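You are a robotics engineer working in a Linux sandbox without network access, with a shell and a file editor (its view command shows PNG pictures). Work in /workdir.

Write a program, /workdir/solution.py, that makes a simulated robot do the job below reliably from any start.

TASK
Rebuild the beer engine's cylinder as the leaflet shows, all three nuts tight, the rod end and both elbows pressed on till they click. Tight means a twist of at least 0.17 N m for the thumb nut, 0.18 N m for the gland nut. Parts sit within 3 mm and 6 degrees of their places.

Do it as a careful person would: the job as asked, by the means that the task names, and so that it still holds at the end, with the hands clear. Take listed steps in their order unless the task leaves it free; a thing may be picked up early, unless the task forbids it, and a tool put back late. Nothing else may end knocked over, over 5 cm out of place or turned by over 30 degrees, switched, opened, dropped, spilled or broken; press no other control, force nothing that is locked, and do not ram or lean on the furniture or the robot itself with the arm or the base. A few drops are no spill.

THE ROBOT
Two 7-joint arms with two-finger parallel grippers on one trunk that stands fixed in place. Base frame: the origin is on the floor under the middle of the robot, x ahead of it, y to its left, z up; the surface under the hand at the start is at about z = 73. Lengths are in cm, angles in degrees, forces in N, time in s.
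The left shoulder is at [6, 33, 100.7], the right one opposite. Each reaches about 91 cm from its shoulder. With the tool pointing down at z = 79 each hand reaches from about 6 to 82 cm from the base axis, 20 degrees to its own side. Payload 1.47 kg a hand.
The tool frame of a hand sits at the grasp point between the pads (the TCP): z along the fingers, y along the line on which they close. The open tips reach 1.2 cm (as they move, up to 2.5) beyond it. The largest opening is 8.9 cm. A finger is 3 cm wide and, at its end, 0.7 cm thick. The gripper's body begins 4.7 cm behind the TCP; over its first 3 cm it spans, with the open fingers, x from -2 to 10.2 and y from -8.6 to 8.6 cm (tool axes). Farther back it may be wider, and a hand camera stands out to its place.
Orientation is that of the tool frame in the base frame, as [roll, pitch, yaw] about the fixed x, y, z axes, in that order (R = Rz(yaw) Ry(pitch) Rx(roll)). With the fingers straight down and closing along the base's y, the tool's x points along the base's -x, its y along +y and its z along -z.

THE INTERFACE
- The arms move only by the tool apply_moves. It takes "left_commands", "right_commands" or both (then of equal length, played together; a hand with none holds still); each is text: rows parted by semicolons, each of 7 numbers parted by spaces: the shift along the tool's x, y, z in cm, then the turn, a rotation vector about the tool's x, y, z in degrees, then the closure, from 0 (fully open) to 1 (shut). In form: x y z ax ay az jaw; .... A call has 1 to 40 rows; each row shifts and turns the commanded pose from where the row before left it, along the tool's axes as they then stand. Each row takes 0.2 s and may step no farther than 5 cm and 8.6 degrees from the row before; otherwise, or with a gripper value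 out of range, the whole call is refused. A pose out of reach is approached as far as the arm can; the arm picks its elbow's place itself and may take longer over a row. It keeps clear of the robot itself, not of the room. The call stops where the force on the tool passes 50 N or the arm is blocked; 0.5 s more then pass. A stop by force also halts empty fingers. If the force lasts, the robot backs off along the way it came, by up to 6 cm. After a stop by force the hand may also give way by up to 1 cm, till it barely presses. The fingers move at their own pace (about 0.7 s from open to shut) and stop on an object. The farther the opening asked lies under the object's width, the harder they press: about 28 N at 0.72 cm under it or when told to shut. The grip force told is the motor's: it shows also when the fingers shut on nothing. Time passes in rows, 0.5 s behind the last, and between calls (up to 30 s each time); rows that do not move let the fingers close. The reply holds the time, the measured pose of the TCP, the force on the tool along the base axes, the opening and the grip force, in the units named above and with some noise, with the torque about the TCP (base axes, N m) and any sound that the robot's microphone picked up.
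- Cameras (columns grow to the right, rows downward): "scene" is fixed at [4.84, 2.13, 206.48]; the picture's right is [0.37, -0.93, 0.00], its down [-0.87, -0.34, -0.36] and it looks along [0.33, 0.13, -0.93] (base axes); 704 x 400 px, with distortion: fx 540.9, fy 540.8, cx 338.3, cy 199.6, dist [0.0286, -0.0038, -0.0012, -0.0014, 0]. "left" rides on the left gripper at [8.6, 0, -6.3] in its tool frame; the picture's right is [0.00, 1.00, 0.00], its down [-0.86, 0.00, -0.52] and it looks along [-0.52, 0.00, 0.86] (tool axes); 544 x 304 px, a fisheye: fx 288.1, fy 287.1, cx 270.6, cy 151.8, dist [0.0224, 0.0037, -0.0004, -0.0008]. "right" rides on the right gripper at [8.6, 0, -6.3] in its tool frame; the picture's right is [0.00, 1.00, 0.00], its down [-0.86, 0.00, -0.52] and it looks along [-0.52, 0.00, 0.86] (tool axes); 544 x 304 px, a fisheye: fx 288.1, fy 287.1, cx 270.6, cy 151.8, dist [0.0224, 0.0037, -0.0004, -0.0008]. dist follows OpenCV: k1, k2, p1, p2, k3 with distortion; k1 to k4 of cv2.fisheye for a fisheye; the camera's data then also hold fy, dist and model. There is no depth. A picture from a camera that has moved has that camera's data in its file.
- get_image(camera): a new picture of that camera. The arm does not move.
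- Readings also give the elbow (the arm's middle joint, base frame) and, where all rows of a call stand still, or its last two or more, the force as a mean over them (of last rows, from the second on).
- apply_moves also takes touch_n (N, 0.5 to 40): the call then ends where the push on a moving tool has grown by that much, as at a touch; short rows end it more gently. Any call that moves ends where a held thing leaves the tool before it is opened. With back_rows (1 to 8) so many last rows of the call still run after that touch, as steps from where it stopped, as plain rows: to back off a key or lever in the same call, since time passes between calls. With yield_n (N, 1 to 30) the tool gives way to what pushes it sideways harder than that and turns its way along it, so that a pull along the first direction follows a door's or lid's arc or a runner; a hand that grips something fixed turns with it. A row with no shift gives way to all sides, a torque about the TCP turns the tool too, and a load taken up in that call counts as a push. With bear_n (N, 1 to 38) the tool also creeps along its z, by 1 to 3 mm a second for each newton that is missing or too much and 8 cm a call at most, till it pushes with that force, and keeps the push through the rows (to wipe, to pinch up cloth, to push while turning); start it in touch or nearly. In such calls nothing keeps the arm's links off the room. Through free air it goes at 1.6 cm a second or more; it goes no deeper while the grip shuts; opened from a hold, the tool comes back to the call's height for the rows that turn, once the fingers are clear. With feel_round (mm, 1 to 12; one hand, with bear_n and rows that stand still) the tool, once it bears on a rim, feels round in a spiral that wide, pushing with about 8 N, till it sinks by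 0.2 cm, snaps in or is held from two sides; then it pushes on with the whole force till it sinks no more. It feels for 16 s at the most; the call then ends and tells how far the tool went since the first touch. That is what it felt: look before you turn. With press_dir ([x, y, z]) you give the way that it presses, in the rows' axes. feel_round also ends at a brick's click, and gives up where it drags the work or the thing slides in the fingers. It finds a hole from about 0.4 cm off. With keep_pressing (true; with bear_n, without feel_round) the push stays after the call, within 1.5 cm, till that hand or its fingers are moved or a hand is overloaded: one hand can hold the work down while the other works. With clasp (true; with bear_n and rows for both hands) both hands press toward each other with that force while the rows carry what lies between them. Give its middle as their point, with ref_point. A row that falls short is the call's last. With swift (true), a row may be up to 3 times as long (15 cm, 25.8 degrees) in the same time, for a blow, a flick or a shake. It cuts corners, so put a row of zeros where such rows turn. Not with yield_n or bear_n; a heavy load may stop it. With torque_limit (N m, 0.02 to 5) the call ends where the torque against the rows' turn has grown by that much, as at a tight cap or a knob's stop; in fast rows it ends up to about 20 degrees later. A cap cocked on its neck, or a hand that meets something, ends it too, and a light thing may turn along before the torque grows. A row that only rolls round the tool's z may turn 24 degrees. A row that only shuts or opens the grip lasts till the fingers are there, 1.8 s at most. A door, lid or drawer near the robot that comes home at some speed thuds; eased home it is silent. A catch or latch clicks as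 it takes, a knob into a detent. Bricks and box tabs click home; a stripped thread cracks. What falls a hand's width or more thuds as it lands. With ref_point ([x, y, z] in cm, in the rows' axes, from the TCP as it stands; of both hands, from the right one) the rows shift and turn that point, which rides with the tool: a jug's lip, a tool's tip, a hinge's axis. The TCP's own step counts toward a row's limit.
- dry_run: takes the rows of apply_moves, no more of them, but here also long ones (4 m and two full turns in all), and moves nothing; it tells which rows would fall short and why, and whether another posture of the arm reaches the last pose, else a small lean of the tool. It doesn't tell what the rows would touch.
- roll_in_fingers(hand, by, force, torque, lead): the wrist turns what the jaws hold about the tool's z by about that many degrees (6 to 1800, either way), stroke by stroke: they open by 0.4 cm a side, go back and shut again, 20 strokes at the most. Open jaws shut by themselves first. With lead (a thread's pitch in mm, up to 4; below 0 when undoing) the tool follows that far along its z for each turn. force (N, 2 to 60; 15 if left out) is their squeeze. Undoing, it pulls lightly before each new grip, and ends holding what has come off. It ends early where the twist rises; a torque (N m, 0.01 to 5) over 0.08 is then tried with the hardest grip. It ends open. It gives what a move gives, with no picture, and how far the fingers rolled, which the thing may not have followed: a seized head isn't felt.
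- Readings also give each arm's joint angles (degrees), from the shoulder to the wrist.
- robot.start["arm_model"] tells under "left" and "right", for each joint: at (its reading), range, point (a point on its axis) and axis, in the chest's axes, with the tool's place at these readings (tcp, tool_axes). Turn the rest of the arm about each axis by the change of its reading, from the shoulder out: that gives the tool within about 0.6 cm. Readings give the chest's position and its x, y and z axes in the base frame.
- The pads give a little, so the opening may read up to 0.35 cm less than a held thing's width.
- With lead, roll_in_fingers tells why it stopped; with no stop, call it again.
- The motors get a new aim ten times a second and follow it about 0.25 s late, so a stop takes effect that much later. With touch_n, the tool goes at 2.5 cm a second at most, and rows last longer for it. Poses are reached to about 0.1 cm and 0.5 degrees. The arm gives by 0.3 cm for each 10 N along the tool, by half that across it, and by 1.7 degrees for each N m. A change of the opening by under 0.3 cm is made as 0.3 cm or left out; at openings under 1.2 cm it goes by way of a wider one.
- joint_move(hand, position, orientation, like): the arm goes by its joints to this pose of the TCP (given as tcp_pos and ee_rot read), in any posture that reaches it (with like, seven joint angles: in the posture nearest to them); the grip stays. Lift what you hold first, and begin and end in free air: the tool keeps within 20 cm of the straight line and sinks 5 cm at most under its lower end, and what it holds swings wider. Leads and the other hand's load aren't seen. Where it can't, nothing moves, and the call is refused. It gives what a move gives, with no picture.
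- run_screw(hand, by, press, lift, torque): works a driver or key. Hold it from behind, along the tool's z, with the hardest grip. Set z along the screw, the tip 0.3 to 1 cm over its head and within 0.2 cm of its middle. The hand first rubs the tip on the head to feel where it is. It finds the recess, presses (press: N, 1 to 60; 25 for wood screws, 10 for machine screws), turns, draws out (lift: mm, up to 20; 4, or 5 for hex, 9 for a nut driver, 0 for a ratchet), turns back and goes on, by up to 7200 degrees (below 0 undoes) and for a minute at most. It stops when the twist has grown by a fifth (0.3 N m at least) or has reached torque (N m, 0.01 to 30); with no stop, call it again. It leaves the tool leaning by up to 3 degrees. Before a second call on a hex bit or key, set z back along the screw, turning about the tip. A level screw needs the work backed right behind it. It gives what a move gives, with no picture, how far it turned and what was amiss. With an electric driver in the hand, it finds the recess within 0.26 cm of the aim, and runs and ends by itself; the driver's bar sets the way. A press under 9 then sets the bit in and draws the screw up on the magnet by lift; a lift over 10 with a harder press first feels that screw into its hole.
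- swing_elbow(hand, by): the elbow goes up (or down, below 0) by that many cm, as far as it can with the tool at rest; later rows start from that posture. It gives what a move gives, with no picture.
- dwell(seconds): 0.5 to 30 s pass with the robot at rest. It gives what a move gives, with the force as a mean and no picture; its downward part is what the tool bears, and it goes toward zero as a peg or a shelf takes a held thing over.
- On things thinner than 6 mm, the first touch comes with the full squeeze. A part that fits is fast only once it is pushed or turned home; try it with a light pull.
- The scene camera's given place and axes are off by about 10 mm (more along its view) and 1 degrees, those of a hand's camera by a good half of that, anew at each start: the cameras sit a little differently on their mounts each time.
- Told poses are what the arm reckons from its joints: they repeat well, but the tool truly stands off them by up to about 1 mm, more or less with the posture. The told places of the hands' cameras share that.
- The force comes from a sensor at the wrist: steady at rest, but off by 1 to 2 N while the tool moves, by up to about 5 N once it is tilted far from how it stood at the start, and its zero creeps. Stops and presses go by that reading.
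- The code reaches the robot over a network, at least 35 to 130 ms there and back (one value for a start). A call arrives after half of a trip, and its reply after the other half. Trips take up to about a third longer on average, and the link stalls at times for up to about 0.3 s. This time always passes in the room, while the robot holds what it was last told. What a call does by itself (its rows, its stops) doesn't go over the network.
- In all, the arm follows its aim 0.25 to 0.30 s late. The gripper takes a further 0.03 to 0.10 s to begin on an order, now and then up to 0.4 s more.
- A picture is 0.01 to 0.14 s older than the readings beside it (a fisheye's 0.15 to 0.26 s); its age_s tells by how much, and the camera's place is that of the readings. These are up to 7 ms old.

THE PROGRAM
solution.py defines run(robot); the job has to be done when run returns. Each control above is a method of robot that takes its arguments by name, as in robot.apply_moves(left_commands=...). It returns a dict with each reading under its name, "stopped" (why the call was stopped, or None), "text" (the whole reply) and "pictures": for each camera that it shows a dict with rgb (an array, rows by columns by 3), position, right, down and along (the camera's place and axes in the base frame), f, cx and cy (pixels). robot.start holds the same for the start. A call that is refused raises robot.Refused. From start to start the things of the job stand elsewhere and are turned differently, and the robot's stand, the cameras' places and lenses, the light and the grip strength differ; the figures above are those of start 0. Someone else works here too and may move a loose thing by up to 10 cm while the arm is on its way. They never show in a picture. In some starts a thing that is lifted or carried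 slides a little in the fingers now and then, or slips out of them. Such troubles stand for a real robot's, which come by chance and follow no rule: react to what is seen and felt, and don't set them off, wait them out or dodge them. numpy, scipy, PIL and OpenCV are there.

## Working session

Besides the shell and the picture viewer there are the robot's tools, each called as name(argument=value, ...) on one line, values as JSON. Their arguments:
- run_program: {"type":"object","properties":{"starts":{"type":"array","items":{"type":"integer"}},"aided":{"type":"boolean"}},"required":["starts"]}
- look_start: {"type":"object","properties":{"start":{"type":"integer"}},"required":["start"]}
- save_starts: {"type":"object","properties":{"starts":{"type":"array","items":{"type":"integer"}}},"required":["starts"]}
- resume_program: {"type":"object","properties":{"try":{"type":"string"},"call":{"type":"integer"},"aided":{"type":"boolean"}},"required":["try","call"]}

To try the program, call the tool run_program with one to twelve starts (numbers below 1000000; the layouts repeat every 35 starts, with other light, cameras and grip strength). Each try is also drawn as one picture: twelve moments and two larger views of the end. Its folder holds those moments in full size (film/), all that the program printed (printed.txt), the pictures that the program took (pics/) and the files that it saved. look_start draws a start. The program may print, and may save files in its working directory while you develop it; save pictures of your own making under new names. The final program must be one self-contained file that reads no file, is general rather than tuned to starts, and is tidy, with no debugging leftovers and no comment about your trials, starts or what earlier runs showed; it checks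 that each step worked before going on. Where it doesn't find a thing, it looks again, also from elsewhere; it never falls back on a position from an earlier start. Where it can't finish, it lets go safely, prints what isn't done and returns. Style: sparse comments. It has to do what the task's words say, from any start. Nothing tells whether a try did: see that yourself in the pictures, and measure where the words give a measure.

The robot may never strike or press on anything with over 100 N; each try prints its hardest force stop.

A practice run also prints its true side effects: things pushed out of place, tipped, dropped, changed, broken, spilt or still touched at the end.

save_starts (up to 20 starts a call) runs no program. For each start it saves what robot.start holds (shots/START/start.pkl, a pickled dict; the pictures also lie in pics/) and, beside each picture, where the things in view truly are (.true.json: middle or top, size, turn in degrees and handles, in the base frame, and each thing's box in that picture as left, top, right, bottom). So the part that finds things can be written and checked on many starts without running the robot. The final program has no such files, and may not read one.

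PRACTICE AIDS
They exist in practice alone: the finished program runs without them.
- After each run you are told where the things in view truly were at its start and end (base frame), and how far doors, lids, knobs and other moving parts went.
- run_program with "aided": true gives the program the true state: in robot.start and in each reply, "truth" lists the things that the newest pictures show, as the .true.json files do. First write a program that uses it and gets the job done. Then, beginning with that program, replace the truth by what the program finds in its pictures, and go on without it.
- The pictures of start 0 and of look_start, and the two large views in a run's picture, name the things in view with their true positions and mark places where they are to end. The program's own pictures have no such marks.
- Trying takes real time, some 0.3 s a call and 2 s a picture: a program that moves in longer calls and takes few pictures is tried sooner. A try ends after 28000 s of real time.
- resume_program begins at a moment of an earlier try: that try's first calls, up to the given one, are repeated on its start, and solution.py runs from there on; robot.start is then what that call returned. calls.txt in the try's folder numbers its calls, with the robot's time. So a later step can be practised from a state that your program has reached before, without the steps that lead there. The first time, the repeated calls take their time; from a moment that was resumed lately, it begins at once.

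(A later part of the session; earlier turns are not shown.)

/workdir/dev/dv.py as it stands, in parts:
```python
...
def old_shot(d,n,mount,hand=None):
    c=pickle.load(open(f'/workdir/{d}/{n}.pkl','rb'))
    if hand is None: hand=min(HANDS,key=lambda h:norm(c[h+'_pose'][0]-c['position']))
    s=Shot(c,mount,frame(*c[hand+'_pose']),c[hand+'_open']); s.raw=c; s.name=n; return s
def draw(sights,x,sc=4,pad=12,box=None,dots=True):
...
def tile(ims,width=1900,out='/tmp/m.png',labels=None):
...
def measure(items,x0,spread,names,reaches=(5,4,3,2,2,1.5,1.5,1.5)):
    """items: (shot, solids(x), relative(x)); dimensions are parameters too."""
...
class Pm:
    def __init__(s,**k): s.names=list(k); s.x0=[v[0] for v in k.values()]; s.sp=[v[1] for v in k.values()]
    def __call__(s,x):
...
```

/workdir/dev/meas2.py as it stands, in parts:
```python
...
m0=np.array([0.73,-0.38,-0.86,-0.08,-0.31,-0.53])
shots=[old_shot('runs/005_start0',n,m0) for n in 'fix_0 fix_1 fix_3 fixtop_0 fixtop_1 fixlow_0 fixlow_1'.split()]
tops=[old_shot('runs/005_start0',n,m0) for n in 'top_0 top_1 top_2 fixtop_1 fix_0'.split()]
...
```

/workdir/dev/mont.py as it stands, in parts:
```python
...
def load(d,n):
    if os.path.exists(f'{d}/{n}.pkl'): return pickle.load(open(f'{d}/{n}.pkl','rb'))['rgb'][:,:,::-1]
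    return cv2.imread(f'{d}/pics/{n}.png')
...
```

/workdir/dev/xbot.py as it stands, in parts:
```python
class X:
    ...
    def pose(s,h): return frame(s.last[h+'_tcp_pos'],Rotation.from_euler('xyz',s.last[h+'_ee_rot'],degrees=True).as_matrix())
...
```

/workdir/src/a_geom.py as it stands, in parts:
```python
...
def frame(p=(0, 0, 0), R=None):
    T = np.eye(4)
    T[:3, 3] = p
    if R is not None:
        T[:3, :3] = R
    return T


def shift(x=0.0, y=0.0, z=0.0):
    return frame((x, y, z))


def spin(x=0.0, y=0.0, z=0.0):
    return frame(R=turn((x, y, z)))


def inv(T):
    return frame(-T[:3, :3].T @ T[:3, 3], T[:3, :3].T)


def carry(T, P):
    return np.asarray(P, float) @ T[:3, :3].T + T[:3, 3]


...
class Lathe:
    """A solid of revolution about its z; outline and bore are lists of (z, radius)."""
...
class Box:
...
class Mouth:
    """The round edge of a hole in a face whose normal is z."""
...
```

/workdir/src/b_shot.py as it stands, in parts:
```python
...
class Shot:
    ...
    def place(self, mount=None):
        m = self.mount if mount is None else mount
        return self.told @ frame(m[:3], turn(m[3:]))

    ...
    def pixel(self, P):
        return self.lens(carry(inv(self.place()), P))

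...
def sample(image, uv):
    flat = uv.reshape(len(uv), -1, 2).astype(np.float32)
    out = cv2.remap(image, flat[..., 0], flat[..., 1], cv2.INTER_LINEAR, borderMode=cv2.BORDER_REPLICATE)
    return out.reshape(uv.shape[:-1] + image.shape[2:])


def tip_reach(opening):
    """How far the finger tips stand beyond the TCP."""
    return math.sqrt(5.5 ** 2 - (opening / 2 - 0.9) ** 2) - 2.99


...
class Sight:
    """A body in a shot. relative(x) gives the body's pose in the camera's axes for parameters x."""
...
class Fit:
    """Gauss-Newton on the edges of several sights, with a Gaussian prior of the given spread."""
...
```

```bash
cd /workdir; cat runs/006_start0/printed.txt
```

```text
0 left [40.3, 18.6, -21.2, 95.0, 10.3, 77.3, -163.7] mine [  22.2   17.5    0.    95.2    4.    76.6 -159.3] [17.9, 25.4, 126.92]
60 left [45.4, 16.5, -27.0, 100.0, 18.4, 68.1, -108.0] mine [  21.6   14.8    0.   100.4   10.5   66.5 -102.7] [16.71, 25.5, 127.49]
120 left [53.2, 14.6, -34.0, 105.5, 17.6, 56.0, -48.5] mine [ 22.2  12.2   0.  105.9   7.7  54.6 -41.9] [15.31, 25.48, 127.99]
180 left [62.3, 15.6, -42.7, 106.9, 8.5, 52.2, 17.0] mine [ 23.3  11.8   0.  107.   -5.1  51.9  26.3] [14.5, 24.4, 127.92]
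240 left [69.1, 21.0, -51.5, 102.0, 7.5, 62.9, 76.4] mine [ 24.2  14.1   0.  101.9 -10.8  63.4  89. ] [14.7, 21.8, 126.89]
300 left [73.2, 29.5, -61.3, 95.4, 18.7, 77.4, 128.3] mine [ 24.   17.    0.   96.   -6.2  75.1 146. ] [15.21, 18.39, 124.99]
(0, -20, 0) left [88.1, -19.1, -52.8, 122.9, -32.6, 55.7, 50.4] mine [ 29.1 -11.1   0.  124.4 -12.8  49.7  36.1] [9.99, 39.72, 129.4]
(0, -35, 0) left [78.6, -23.7, -43.0, 133.5, -52.5, 45.2, 65.8] mine [ 29.9 -17.3   0.  136.  -30.2  34.1  50.7] [7.9, 41.79, 129.08]
(0, -50, 0) left [70.6, -24.9, -35.5, 141.1, -78.1, 39.0, 89.0] mine [ 29.2 -20.1   0.  142.8 -64.5  24.7  82.1] [6.09, 42.0, 129.09]
(0, -70, 0) left [66.1, -23.7, -28.7, 148.1, -111.9, 44.6, 122.1] mine [  33.7  -20.3    0.   147.  -110.4   33.7  127.2] [5.21, 40.9, 129.41]
(0, -50, 0) left [67.4, -24.2, -33.1, 141.3, -77.1, 37.2, 88.2] mine [ 29.  -20.2   0.  142.8 -64.3  24.3  81.6] [5.59, 41.5, 129.21]
(50, 0, 0) left [69.4, 31.0, -36.3, 79.7, -23.1, 103.6, 32.8] mine [ 43.5  27.    0.   78.4 -35.9 109.9  41.9] [15.49, 16.59, 123.61]
(0, 0, 0) left [60.9, 1.8, -35.8, 104.9, 0.9, 73.4, 24.8] mine [ 25.6   1.4   0.  104.9  -0.2  73.3  25.6] [11.19, 30.0, 129.89]
(-50, 0, 0) left [55.2, -5.7, -47.6, 122.6, 51.7, 65.1, -17.3] mine [  5.7  -3.7   0.  122.1  55.3  68.4 -19.5] [9.5, 34.7, 130.21]
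(0, 0, 0) left [57.3, 1.8, -32.2, 104.7, 0.7, 73.7, 25.1] mine [ 25.6   1.5   0.  104.6  -0.3  73.8  25.8] [11.3, 29.99, 129.79]
above 52.1 [39.88, 49.96, 77.98] [179.7, -0.1, -90.1] F [0.3, 0.0, -0.2] M [0.01, 0.04, 0.0] w 0.0 18.9 None ["left joints allow a turn about the tool's z of: [110.0, -280.0]"]
!! stopped in row 11 (left hand): the force on the tool changed by as much as was asked; the commanded pose now lies on the row's line, as far along as the tool got []
touch 54.9 [39.91, 49.93, 75.41] [179.7, 0.0, -90.1] F [0.1, 0.0, 0.5] M [0.04, 0.01, 0.0] w 0.0 18.7 stopped in row 11 (left hand): the force on the tool changed by as much as was asked; the commanded pose now lies on the row's line, as far along as the tool got ["left joints allow a turn about the tool's z of: [110.0, -280.0]", "stopped in row 11 (left hand): the force on the tool changed by as much as was asked; the commanded pose now lies on the row's line, as far along as the tool got"]
zero 56.1 [39.9, 49.93, 75.41] [179.7, 0.0, -90.1] F [0.1, -0.3, 0.3] M [0.04, 0.0, 0.0] w 0.0 18.6 None ["left joints allow a turn about the tool's z of: [110.0, -280.0]"]
+0.2 57.6 [39.91, 49.93, 75.41] [179.7, 0.0, -90.1] F [-1.8, 0.0, 5.7] M [-0.04, 0.05, 0.0] w 0.0 19.0 None ["left joints allow a turn about the tool's z of: [110.0, -280.0]"]
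zero 58.9 [39.91, 49.93, 75.41] [179.7, 0.0, -90.2] F [-1.8, -0.1, 5.6] M [-0.02, 0.07, -0.01] w 0.0 18.9 None ["left joints allow a turn about the tool's z of: [110.0, -280.0]"]
+0.2 60.4 [39.91, 49.93, 75.41] [179.7, 0.0, -90.2] F [-3.8, -0.3, 10.9] M [-0.03, 0.13, 0.0] w 0.0 19.0 None ["left joints allow a turn about the tool's z of: [110.0, -280.0]"]
zero 61.6 [39.91, 49.93, 75.41] [179.7, 0.0, -90.2] F [-4.0, -0.7, 11.0] M [0.02, 0.1, 0.01] w 0.0 18.7 None ["left joints allow a turn about the tool's z of: [110.0, -280.0]"]
dwell 63.4 [39.91, 49.93, 75.41] [179.7, 0.0, -90.2] F [-3.7, -0.2, 11.2] M [-0.04, 0.15, -0.01] w 0.0 18.7 None []
-1 64.9 [39.86, 49.95, 76.0] [179.7, 0.0, -90.1] F [0.2, -0.1, 0.0] M [0.02, 0.02, 0.0] w 0.0 18.7 None ["left joints allow a turn about the tool's z of: [110.0, -280.0]"]
bear 67.6 [39.89, 49.91, 75.43] [179.7, 0.0, -90.1] F [-3.4, -0.5, 8.8] M [0.02, 0.08, 0.0] w 0.0 18.4 None ["left joints allow a turn about the tool's z of: [110.0, -280.0]"]
zero 68.8 [39.89, 49.91, 75.43] [179.7, 0.0, -90.1] F [-3.3, -0.1, 8.7] M [-0.03, 0.09, -0.02] w 0.0 19.2 None ["left joints allow a turn about the tool's z of: [110.0, -280.0]"]
-1 70.3 [39.88, 49.92, 76.14] [179.7, 0.0, -90.1] F [0.2, -0.1, -0.3] M [0.01, 0.03, -0.01] w 0.0 18.8 None ["left joints allow a turn about the tool's z of: [110.0, -280.0]"]
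!! stopped in row 12 (left hand): the force on the tool changed by as much as was asked; the commanded pose now lies on the row's line, as far along as the tool got []
touch w 75.6 [40.04, 50.09, 75.49] [-179.8, 0.1, -90.2] F [0.1, 0.0, 0.5] M [0.02, 0.04, 0.0] w 2.48 0.2 stopped in row 12 (left hand): the force on the tool changed by as much as was asked; the commanded pose now lies on the row's line, as far along as the tool got ["left joints allow a turn about the tool's z of: [110.0, -280.0]", "stopped in row 12 (left hand): the force on the tool changed by as much as was asked; the commanded pose now lies on the row's line, as far along as the tool got"]
!! stopped in row 15 (left hand): the force on the tool changed by as much as was asked; the commanded pose now lies on the row's line, as far along as the tool got []
touch w 81.2 [40.03, 49.92, 75.2] [179.7, -0.1, -89.7] F [-0.1, -0.1, 0.2] M [0.03, -0.01, 0.0] w 5.4 0.0 stopped in row 15 (left hand): the force on the tool changed by as much as was asked; the commanded pose now lies on the row's line, as far along as the tool got ["left joints allow a turn about the tool's z of: [110.0, -280.0]", "stopped in row 15 (left hand): the force on the tool changed by as much as was asked; the commanded pose now lies on the row's line, as far along as the tool got"]
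!! stopped in row 25 (left hand): the force on the tool changed by as much as was asked; the commanded pose now lies on the row's line, as far along as the tool got []
touch w 89.1 [39.98, 49.99, 74.23] [-179.8, 0.1, -90.2] F [0.5, -0.1, 0.2] M [0.01, 0.06, 0.0] w 8.88 0.0 stopped in row 25 (left hand): the force on the tool changed by as much as was asked; the commanded pose now lies on the row's line, as far along as the tool got ["left joints allow a turn about the tool's z of: [110.0, -280.0]", "stopped in row 25 (left hand): the force on the tool changed by as much as was asked; the commanded pose now lies on the row's line, as far along as the tool got"]
0 right [40.9, 28.5, 8.5, 83.7, -8.6, 64.9, -128.3] mine [  47.5   28.3    0.    83.7   -4.2   64.6 -130.9] [19.52, -20.3, 124.0]
!! None ['right hand out of reach, approached as far as the arm can: row 9 (row 9: the arm is stretched; short by 0.5 cm and 3.0 degrees)']
-60 right [48.7, 56.5, 1.3, 26.0, -5.6, 98.3, -82.0] mine [ 49.   57.1   0.   24.8  -4.5  98.9 -82.2] [23.98, -12.39, 112.5]
-120 right [46.2, 31.8, -7.3, 79.6, 10.8, 55.1, -25.0] mine [ 40.8  31.7   0.   79.6   5.9  54.7 -22.3] [20.18, -19.1, 122.8]
-180 right [61.1, 35.8, -23.6, 75.5, 3.8, 60.0, 41.1] mine [ 44.8  33.9   0.   75.2 -12.3  60.7  49.7] [18.01, -15.61, 121.61]
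-240 right [55.2, 52.9, -21.9, 42.7, 2.8, 89.5, 101.4] mine [ 46.5  51.5   0.   42.6 -14.2  90.1 107.4] [22.61, -12.51, 114.51]
!! None ['right hand out of reach, approached as far as the arm can: row 2 (row 2: the arm is stretched; short by 0.9 cm and 0.0 degrees)']
-300 right [51.3, 59.4, -20.5, 24.2, 3.1, 100.6, 100.9] mine [ 46.8  59.3   0.   22.9 -14.5 101.6 104.7] [24.8, -12.5, 111.4]
!! None ['right hand out of reach, approached as far as the arm can: row 1 (row 1: the arm is stretched; short by 2.6 cm and 0.0 degrees)']
!! None ['right hand out of reach, approached as far as the arm can: row 1 (row 1: the arm is stretched; short by 2.5 cm and 0.0 degrees)']
side right [51.1, 59.2, -20.5, 23.2, 3.0, 101.7, 100.8] mine [ 46.9  58.7   0.   22.9 -14.5 102.3 104.6] [24.78, -12.59, 111.5]
!! None ['left hand out of reach, approached as far as the arm can: row 8 (row 8: the arm would meet the other arm; short by 0.0 cm and 7.0 degrees)']
!! None ['left hand out of reach, approached as far as the arm can: row 2 (row 2: the arm would meet the other arm; short by 0.1 cm and 8.0 degrees)']
real 101 cpu 1
```

```bash
cd /workdir/dev; cat > meas3.py <<'E'
from dv import *
FIX=[Box((-8.65,-7.9,0),(6.3,7.9,.55)),Box((-3.75,-6.27,.55),(3.75,6.27,3.05)),Box((-7.4,-1.6,.55),(-3.75,1.6,3.05)),Mouth(-5.83,0,3.05,.66),Mouth(0,0,3.05,.52),*[Lathe([(3.05,.28),(17.65,.28)],at=shift(0,s*5)) for s in(-1,1)]]
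M={}
for tag,m0,h in (('R',np.array([0.66,-0.3,-0.91,0.03,-0.24,-0.54]),'right'),('L',np.zeros(6),'left')):
    shots=[old_shot('runs/006_start0',f'{tag}cal_{i}',m0,h) for i in range(6)]
    ss=[Sight(s,FIX,lambda x,s=s:inv(s.place(x[:6]))@shift(*x[6:9])@spin(z=x[9])) for s in shots]
    t=time.time()
    f=Fit(ss,np.r_[m0,55.9,11.87,73,0],[1]*6+[1,1,1,2],(9,8,7,6,5,4,3,2,2,1.5,1.5)); print(tag,f.x,f.error,np.round(f.shares,2),time.time()-t)
    M[h]=f.x[:6]
    for s in shots:
        q=Sight(s,FIX,lambda x,s=s:inv(s.place(f.x[:6]))@shift(*x[:3])@spin(z=x[3])); g=Fit([q],f.x[6:],[1,1,1,1],(2,1.5,1.5,1.5)); print('   ',g.x-f.x[6:],g.error)
pickle.dump(M,open('/tmp/M0.pkl','wb'))
ims=[]
def boxes(w):
    tip=tip_reach(w)
    B=[Box((-2,-5,-7.7),(2,5,-4.7)),Box((7,-1.6,-8),(10.2,1.6,-4.7)),Box((-5,-1.5,-11),(-2,1.5,-8)),Lathe([(-18,3.75),(-15,3.75)])]
    for s in(-1,1): B.append(Box((-1.5,min(s*w/2,s*(w/2+.7)),tip-3.8),(1.5,max(s*w/2,s*(w/2+.7)),tip)))
    return B
for n in 'grip_0_0 grip_1_0 grip_2_0 grip_2_2 grip_3_0 grip_4_2'.split():
    s=old_shot('runs/006_start0',n,M['right'],'right'); T=frame(*s.raw['left_pose'])
    q=Sight(s,boxes(s.raw['left_open']),lambda x:inv(s.place())@T,masked=False)
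    ims.append(draw([q],None,620,25))
tile(ims)
E
python3 meas3.py
```

```text
R [ 0.669 -0.316 -0.884 -0.121 -0.131 -0.578 55.889 11.915 73.161 -0.061] [0.046 0.029 0.048 0.053 0.096 0.217 0.007 0.005 0.047 0.249] [0.79 0.66 0.64 0.76 0.7  0.74] 0.7023899555206299
    [ 0.023 -0.001  0.006 -0.013] [0.021 0.01  0.032 0.133]
    [-0.012 -0.049 -0.264  0.088] [0.019 0.023 0.055 0.14 ]
    [ 0.074  0.015  0.022 -0.263] [0.018 0.013 0.05  0.15 ]
    [ 0.007 -0.003 -0.028  0.053] [0.015 0.013 0.049 0.167]
    [ 0.006  0.01  -0.002 -0.067] [0.015 0.014 0.05  0.119]
    [-0.011 -0.008  0.047  0.028] [0.018 0.017 0.068 0.132]
L [-0.399  0.041 -0.073 -0.223 -0.142 -0.104 55.742 11.951 72.529  0.086] [0.145 0.229 0.589 0.052 0.31  0.791 0.005 0.005 0.631 0.851] [0.79 0.78 0.81 0.8  0.79 0.8 ] 0.6808247566223145
    [-0.019  0.033 -0.016  0.003] [0.013 0.011 0.044 0.127]
    [ 0.001  0.004 -0.006  0.031] [0.011 0.013 0.041 0.109]
    [ 0.05  -0.03   0.072  0.092] [0.015 0.012 0.046 0.115]
    [0.012 0.032 0.111 0.265] [0.017 0.012 0.054 0.17 ]
    [ 0.029  0.014  0.069 -0.112] [0.013 0.013 0.043 0.11 ]
    [ 0.017 -0.045 -0.062 -0.087] [0.012 0.013 0.044 0.114]Traceback (most recent call last):
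  File "/workdir/dev/meas3.py", line 22, in <module>
    ims.append(draw([q],None,620,25))
               ~~~~^^^^^^^^^^^^^^^^^
  File "/workdir/dev/dv.py", line 16, in draw
    lo=np.maximum(uv.min(0)-pad,0).astype(int); hi=np.minimum(uv.max(0)+pad,shot.size).astype(int)
                  ~~~~~~^^^
    return umr_minimum(a, axis, None, out, keepdims, initial, where)
ValueError: zero-size array to reduction operation minimum which has no identity
```

View /tmp/m.png

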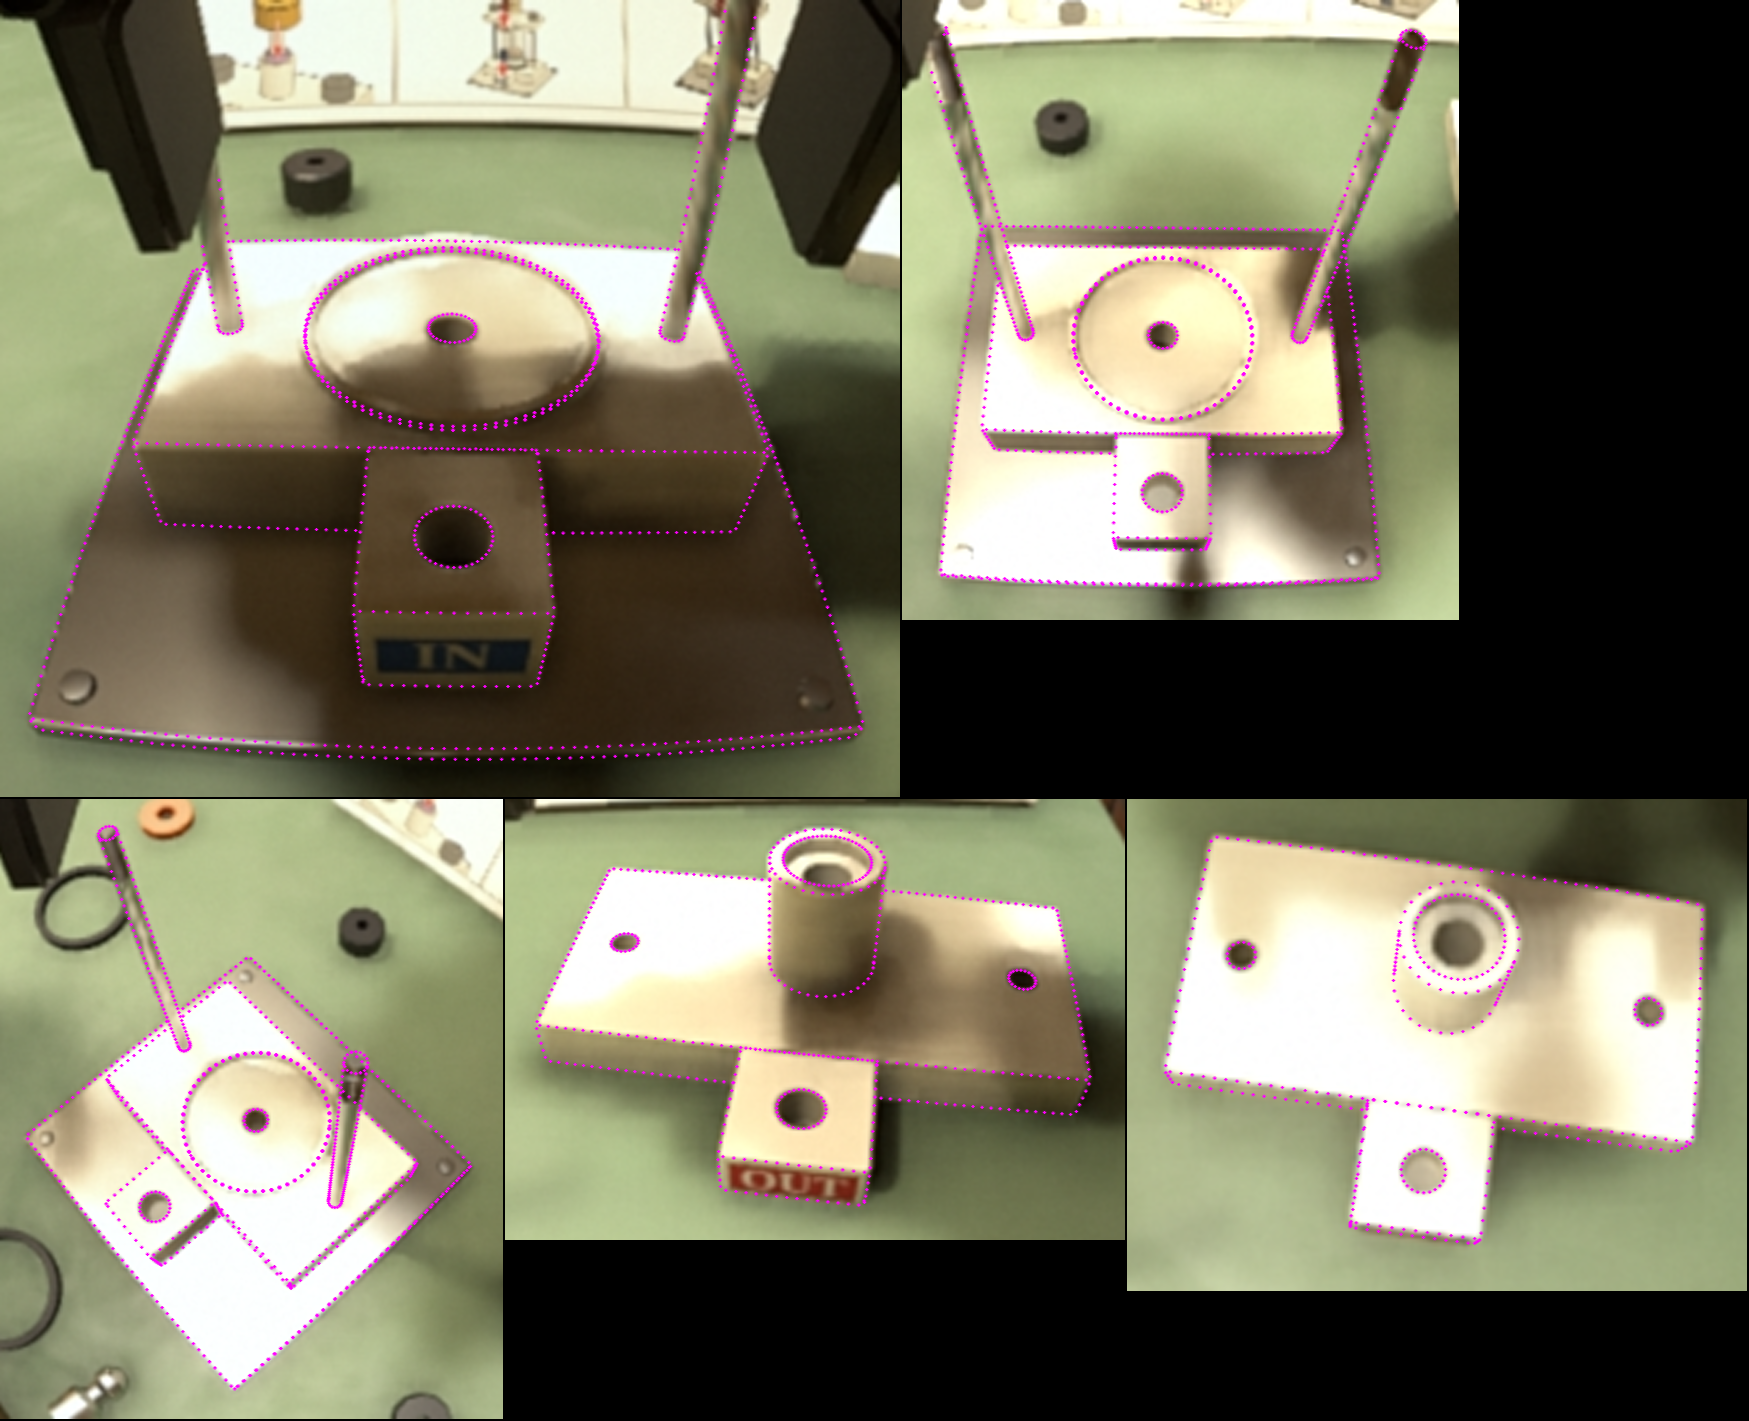

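```bash
cd /workdir/dev; cat > meas4.py <<'E'
from dv import *
M=pickle.load(open('/tmp/M0.pkl','rb'))
ims=[]
for n,axis in (('grip_0_1',1),('grip_0_0',1),('grip_2_0',0),('grip_2_1',0)):
    s=old_shot('runs/005_start0',n,np.array([0.66,-0.3,-0.91,0.03,-0.24,-0.54]),'right'); T=frame(*s.raw['left_pose'])
    eye=carry(inv(T),s.place()[:3,3]); print(n,eye)
    u=np.arange(-11,11,0.025); z=np.arange(-21,4,0.025); U,Z=np.meshgrid(u,z)
    P=np.stack([U,0*U,Z] if axis==1 else [0*U,U,Z],-1)
    im=sample(s.rgb,s.pixel(carry(T,P)))[:,:,::-1]; im=np.ascontiguousarray((255*(im/255.)**0.6).astype(np.uint8))
    for k in range(-10,11,2): c=int((k+11)*40); cv2.line(im,(c,0),(c,1000),(255,120,0),1); cv2.putText(im,str(k),(c,990),0,.5,(0,0,255),1)
    for k in range(-20,4,2): c=int((k+21)*40); cv2.line(im,(0,c),(880,c),(255,120,0),1); cv2.putText(im,str(k),(0,c),0,.5,(0,0,255),1)
    ims.append(cv2.resize(im,None,fx=.7,fy=.7,interpolation=cv2.INTER_AREA))
tile([ims[0],ims[2],ims[3]])
E
python3 meas4.py
```

```text
grip_0_1 [  2.71  -29.606  -6.204]
grip_0_0 [  2.71  -29.606  -6.204]
grip_2_0 [-27.874 -10.321  -6.226]
grip_2_1 [-27.874 -10.321  -6.226]
```

View /tmp/m.png

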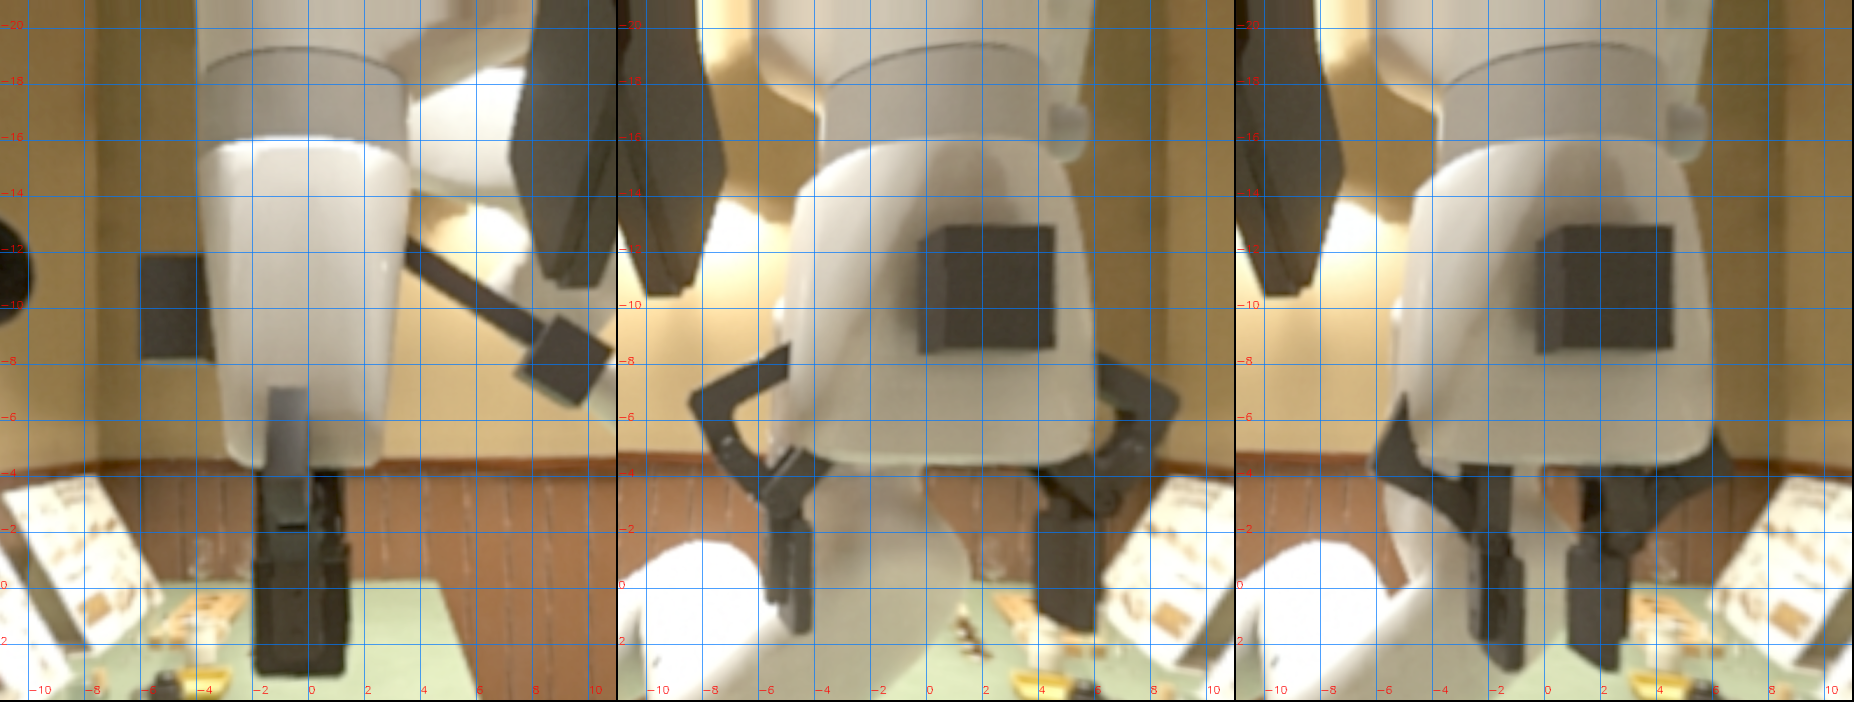

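```bash
cd /workdir/dev; cat > meas5.py <<'E'
from dv import *
FIX=[Box((-8.65,-7.9,0),(6.3,7.9,.55)),Box((-3.75,-6.27,.55),(3.75,6.27,3.05)),Box((-7.4,-1.6,.55),(-3.75,1.6,3.05)),Mouth(-5.83,0,3.05,.66),Mouth(0,0,3.05,.52),*[Lathe([(3.05,.28),(17.65,.28)],at=shift(0,s*5)) for s in(-1,1)]]
shots=[old_shot('runs/006_start0',f'Lcal_{i}',np.zeros(6),'left') for i in range(6)]+[old_shot('runs/005_start0',n,np.zeros(6),'left') for n in ('flap_0','ring_0')]
ss=[Sight(s,FIX,lambda x,s=s:inv(s.place(x[:6]))@shift(*x[6:9])@spin(z=x[9])) for s in shots]
f=Fit(ss,np.r_[-.4,-.2,-.5,-.2,-.1,-.1,55.75,11.95,73,0],[1]*6+[1,1,.03,.1],(7,6,5,4,3,2,2,1.5,1.5)); print(f.x,f.error,f.shares)
ML=f.x[:6]; MR=np.array([0.66,-0.3,-0.91,0.03,-0.24,-0.54]); pickle.dump(dict(left=ML,right=MR),open('/tmp/M0.pkl','wb'))
D='runs/005_start0'; ims=[]
def go(names,h,pm,solids,pose,clear=False,size=300,reaches=(7,6,5,4,3,2,2,1.5,1.5,1.5)):
    sh=[old_shot(D,n,ML if h=='left' else MR,h) for n in names.split()]
    print(names)
    f,ss=measure([(s,lambda x:solids(pm(x)),lambda x,s=s:inv(s.place())@pose(pm(x)),clear) for s in sh],pm.x0,pm.sp,pm.names,reaches)
    for s in ss[:2]: ims.append(draw([s],f.x,size,8))
up=lambda o:shift(o.x,o.y,73)
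P=lambda x,y,**k:Pm(x=(x,.3),y=(y,.3),**k)
go('gland_0 gland_1','right',P(39.5,-9.5,r=(1.72,.1),h=(2,.1),i=(.58,.1)),lambda o:[Lathe([(0,o.r),(o.h,o.r)],[(0,o.i),(o.h,o.i)])],up)
go('thumb_0 thumb_1','right',P(52,-2.4,r=(1.22,.1),h=(1.8,.1),i=(.3,.1),c=(.2,.1),r0=(.8,.2),h0=(.4,.2)),lambda o:[Lathe([(0,o.r0),(o.h0,o.r0),(o.h0+.01,o.r),(o.h-o.c,o.r),(o.h,o.r-.1)],[(0,o.i),(o.h,o.i)])],up)
go('rodseal_0 rodseal_1','left',P(41.6,36.3,r=(.9,.1),h=(1,.1),i=(.58,.1)),lambda o:[Lathe([(0,o.r),(o.h,o.r)],[(0,o.i),(o.h,o.i)])],up)
go('valve_0 valve_1 barrel_0 barrel_1','left',P(47.2,40,r=(1.15,.1),h=(2.9,.1),k=(.75,.1),s=(.42,.1),a=(1.3,.2),b=(1.6,.2)),lambda o:[Lathe([(0,o.s),(o.a,o.s),(o.a+.01,o.r),(o.b,o.r),(o.b+.01,o.k),(o.h,o.k)])],up)
go('flap_0 pistontop_0 piston_0','left',P(65.4,31.5,r=(1.7,.1),h=(.8,.05),i=(.58,.1)),lambda o:[Lathe([(0,o.r),(o.h,o.r)],[(0,o.i),(o.h,o.i)])],up)
go('ring_0','left',P(41.7,14.6,r=(2.95,.1),h=(.7,.05),i=(2.5,.1)),lambda o:[Lathe([(0,o.r),(o.h,o.r)],[(0,o.i),(o.h,o.i)])],up)
go('piston_0 pistontop_0 barrel_0 barrel_1 ring_0 flap_0','left',P(47.4,28.6,r=(2.05,.1),h=(2.8,.3),k=(.5,.1),H=(21,.1),c=(.2,.1)),lambda o:[Lathe([(0,o.r),(o.h,o.r),(o.h+.01,o.k),(o.H-o.c,o.k),(o.H,o.k-o.c)])],up,size=450)
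go('barrel_1 barrel_0','left',P(51,47.3,r=(2.7,.1),H=(11.8,.1),k=(2.45,.1),a=(11.1,.2),i=(2.2,.1),b=(.7,.2),k0=(2.45,.1)),lambda o:[Lathe([(0,o.k0),(o.b,o.k0),(o.b+.01,o.r),(o.a,o.r),(o.a+.01,o.k),(o.H,o.k)],[(0,o.i),(o.H,o.i)])],up,clear=False,size=450)
lying=lambda o:shift(o.x,o.y,o.z)@spin(z=o.yaw)@spin(y=o.tilt)
go('rodend_0 rodend_2 block_0','right',P(40.3,7.8,z=(74.05,.1),yaw=(0,3),tilt=(97,1),r=(.93,.1),a=(1.6,.2),b=(1.9,.2),n=(.42,.1),c=(2.9,.1),R=(.7,.1),i=(.58,.1)),
  lambda o:[Lathe([(0,o.r),(o.a,o.r),(o.b,o.n),(o.c-.8*o.R,.6*o.R)]+[(o.c+o.R*math.sin(t),o.R*math.cos(t)) for t in(-.5,0,.5,.9,1.3)],[(0,o.i),(1.2,o.i),(1.21,-1)],rims=[(0,o.r),(o.a,o.r),(0,o.i)])],lying)
def elbow(o): return [Lathe([(0,o.s),(o.a,o.s),(o.a+.01,o.r),(o.h-.2,o.r),(o.h,o.r-.2)]),Lathe([(.8,o.q),(o.L-.4,o.q),(o.L,o.q-.12)],at=shift(z=o.e)@spin(y=-90),rims=[(o.L,o.q-.12)])]
def elb(o): return shift(o.x,o.y,o.z)@spin(z=o.yaw)@spin(y=90)@spin(z=o.roll)
E=dict(r=(.9,.1),a=(1.05,.1),h=(3.3,.1),q=(.48,.1),L=(2.4,.1),e=(2.5,.1))
go('blue_0 blue_1 blue_2','right',P(42.3,-19.3,z=(73.9,.05),yaw=(149,5),roll=(-90,2),s=(.6,.1),**E),elbow,elb,reaches=(16,14,12,10,8,6,5,4,3,2,2,1.5))
go('red_0 red_1','left',P(30.9,31.9,z=(73.9,.05),yaw=(-85,5),roll=(-90,2),s=(.45,.1),**E),elbow,elb,reaches=(16,14,12,10,8,6,5,4,3,2,2,1.5))
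go('block_0 block_1','right',P(36,11.9,a=(2.2,.3),b=(8,.3),h=(2.2,.4),c=(5.7,.3),r=(.65,.1),r2=(.5,.1),yaw=(0,1)),lambda o:[Box((-o.a,-o.b,0),(o.a,o.b,o.h)),Mouth(0,0,o.h,o.r),Mouth(0,o.c,o.h,o.r2),Mouth(0,-o.c,o.h,o.r2)],lambda o:up(o)@spin(z=o.yaw),size=500,reaches=(16,14,12,10,8,6,5,4,3,2,2,1.5))
tile(ims)
E
python3 meas5.py
```

```text
[-0.393  0.206 -0.519 -0.239 -0.154 -0.062 55.741 11.954 72.994  0.02 ] [0.018 0.024 0.031 0.045 0.038 0.058 0.005 0.004 0.028 0.064] [0.7891103029251099, 0.7814375758171082, 0.80936598777771, 0.8016857504844666, 0.7801259160041809, 0.7863303422927856, 0.7376963496208191, 0.5600776672363281]
gland_0 gland_1
x=39.416(0.016) y=-9.612(0.012) r=1.604(0.010) h=1.948(0.025) i=0.572(0.018)
share [0.89 0.61]
thumb_0 thumb_1
x=52.026(0.019) y=-2.566(0.011) r=1.231(0.011) h=1.744(0.027) i=0.315(0.018) c=0.142(0.037) r0=0.872(0.043) h0=0.417(0.041)
share [0.88 0.74]
rodseal_0 rodseal_1
x=41.466(0.018) y=36.240(0.012) r=0.833(0.012) h=0.974(0.031) i=0.589(0.017)
share [0.95 0.77]Traceback (most recent call last):
  File "/workdir/dev/meas5.py", line 18, in <module>
    go('valve_0 valve_1 barrel_0 barrel_1','left',P(47.2,40,r=(1.15,.1),h=(2.9,.1),k=(.75,.1),s=(.42,.1),a=(1.3,.2),b=(1.6,.2)),lambda o:[Lathe([(0,o.s),(o.a,o.s),(o.a+.01,o.r),(o.b,o.r),(o.b+.01,o.k),(o.h,o.k)])],up)
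                                                  ~^^^^^^^^^^^^^^^^^^^^^^^^^^^^^^^^^^^^^^^^^^^^^^^^^^^^^^^^^^^^^^^^^^^^^^^^^^^^
  File "/workdir/dev/meas5.py", line 14, in <lambda>
    P=lambda x,y,**k:Pm(x=(x,.3),y=(y,.3),**k)
                     ~~^^^^^^^^^^^^^^^^^^^^^^^
TypeError: Pm.__init__() got multiple values for argument 's'
```

View /tmp/m.png

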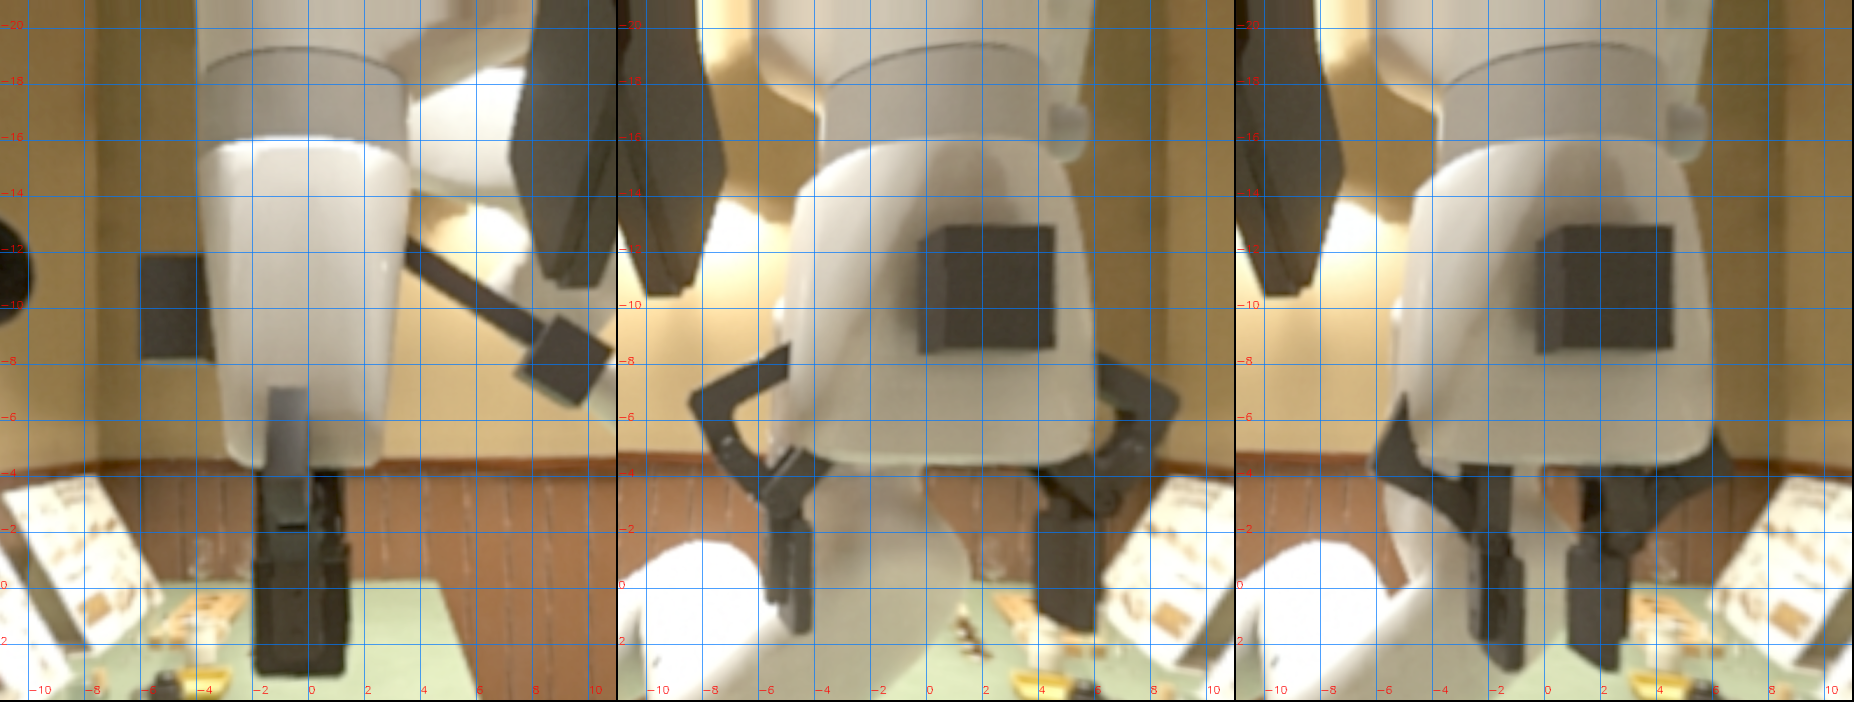

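```bash
cd /workdir/dev; sed -i 's/def __init__(s,\*\*k): s.names/def __init__(s,\/,**k): s.names/' dv.py; rm /tmp/m.png; python3 meas5.py | tail -n +11
```

```text
valve_0 valve_1 barrel_0 barrel_1
x=47.111(0.023) y=39.976(0.011) r=1.143(0.011) h=2.787(0.037) k=0.700(0.015) s=0.419(0.021) a=1.490(0.032) b=1.509(0.030)
share [0.61 0.8  0.76 0.8 ]
flap_0 pistontop_0 piston_0
x=65.166(0.052) y=31.529(0.035) r=1.652(0.033) h=0.776(0.043) i=0.558(0.042)
share [0.95 0.8  0.65]
ring_0
x=41.590(0.014) y=14.583(0.009) r=2.931(0.013) h=0.664(0.041) i=2.449(0.010)
share [0.82]
piston_0 pistontop_0 barrel_0 barrel_1 ring_0 flap_0
x=47.317(0.009) y=28.584(0.007) r=2.014(0.012) h=2.642(0.028) k=0.494(0.007) H=20.916(0.022) c=0.172(0.023)
share [0.8  0.9  0.8  0.59 0.73 0.83]
barrel_1 barrel_0
x=50.904(0.031) y=47.265(0.011) r=2.678(0.014) H=11.659(0.037) k=2.405(0.021) a=11.049(0.031) i=2.189(0.019) b=0.572(0.074) k0=2.400(0.061)
share [0.46 0.57]
rodend_0 rodend_2 block_0
x=40.325(0.019) y=7.703(0.013) z=74.125(0.028) yaw=-0.409(0.641) tilt=96.845(0.716) r=0.944(0.010) a=1.503(0.030) b=1.958(0.120) n=0.441(0.087) c=2.899(0.049) R=0.784(0.030) i=0.627(0.021)
share [0.74 0.84 0.55]
blue_0 blue_1 blue_2
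x=42.223(0.033) y=-19.228(0.026) z=73.837(0.024) yaw=148.398(0.520) roll=-90.413(1.226) s=0.592(0.021) r=0.883(0.011) a=1.057(0.040) h=3.278(0.038) q=0.467(0.018) L=2.364(0.031) e=2.515(0.042)
share [0.82 0.69 0.7 ]
red_0 red_1
x=30.659(0.028) y=31.827(0.039) z=73.890(0.047) yaw=-84.710(0.883) roll=-90.109(1.973) s=0.439(0.027) r=0.885(0.020) a=1.070(0.044) h=3.278(0.043) q=0.464(0.027) L=2.363(0.052) e=2.473(0.050)
share [0.84 0.75]
block_0 block_1
x=35.813(0.009) y=11.875(0.009) a=2.248(0.007) b=7.964(0.015) h=2.179(0.015) c=5.969(0.015) r=0.645(0.012) r2=0.494(0.010) yaw=-0.081(0.067)
share [0.98 0.9 ]
```

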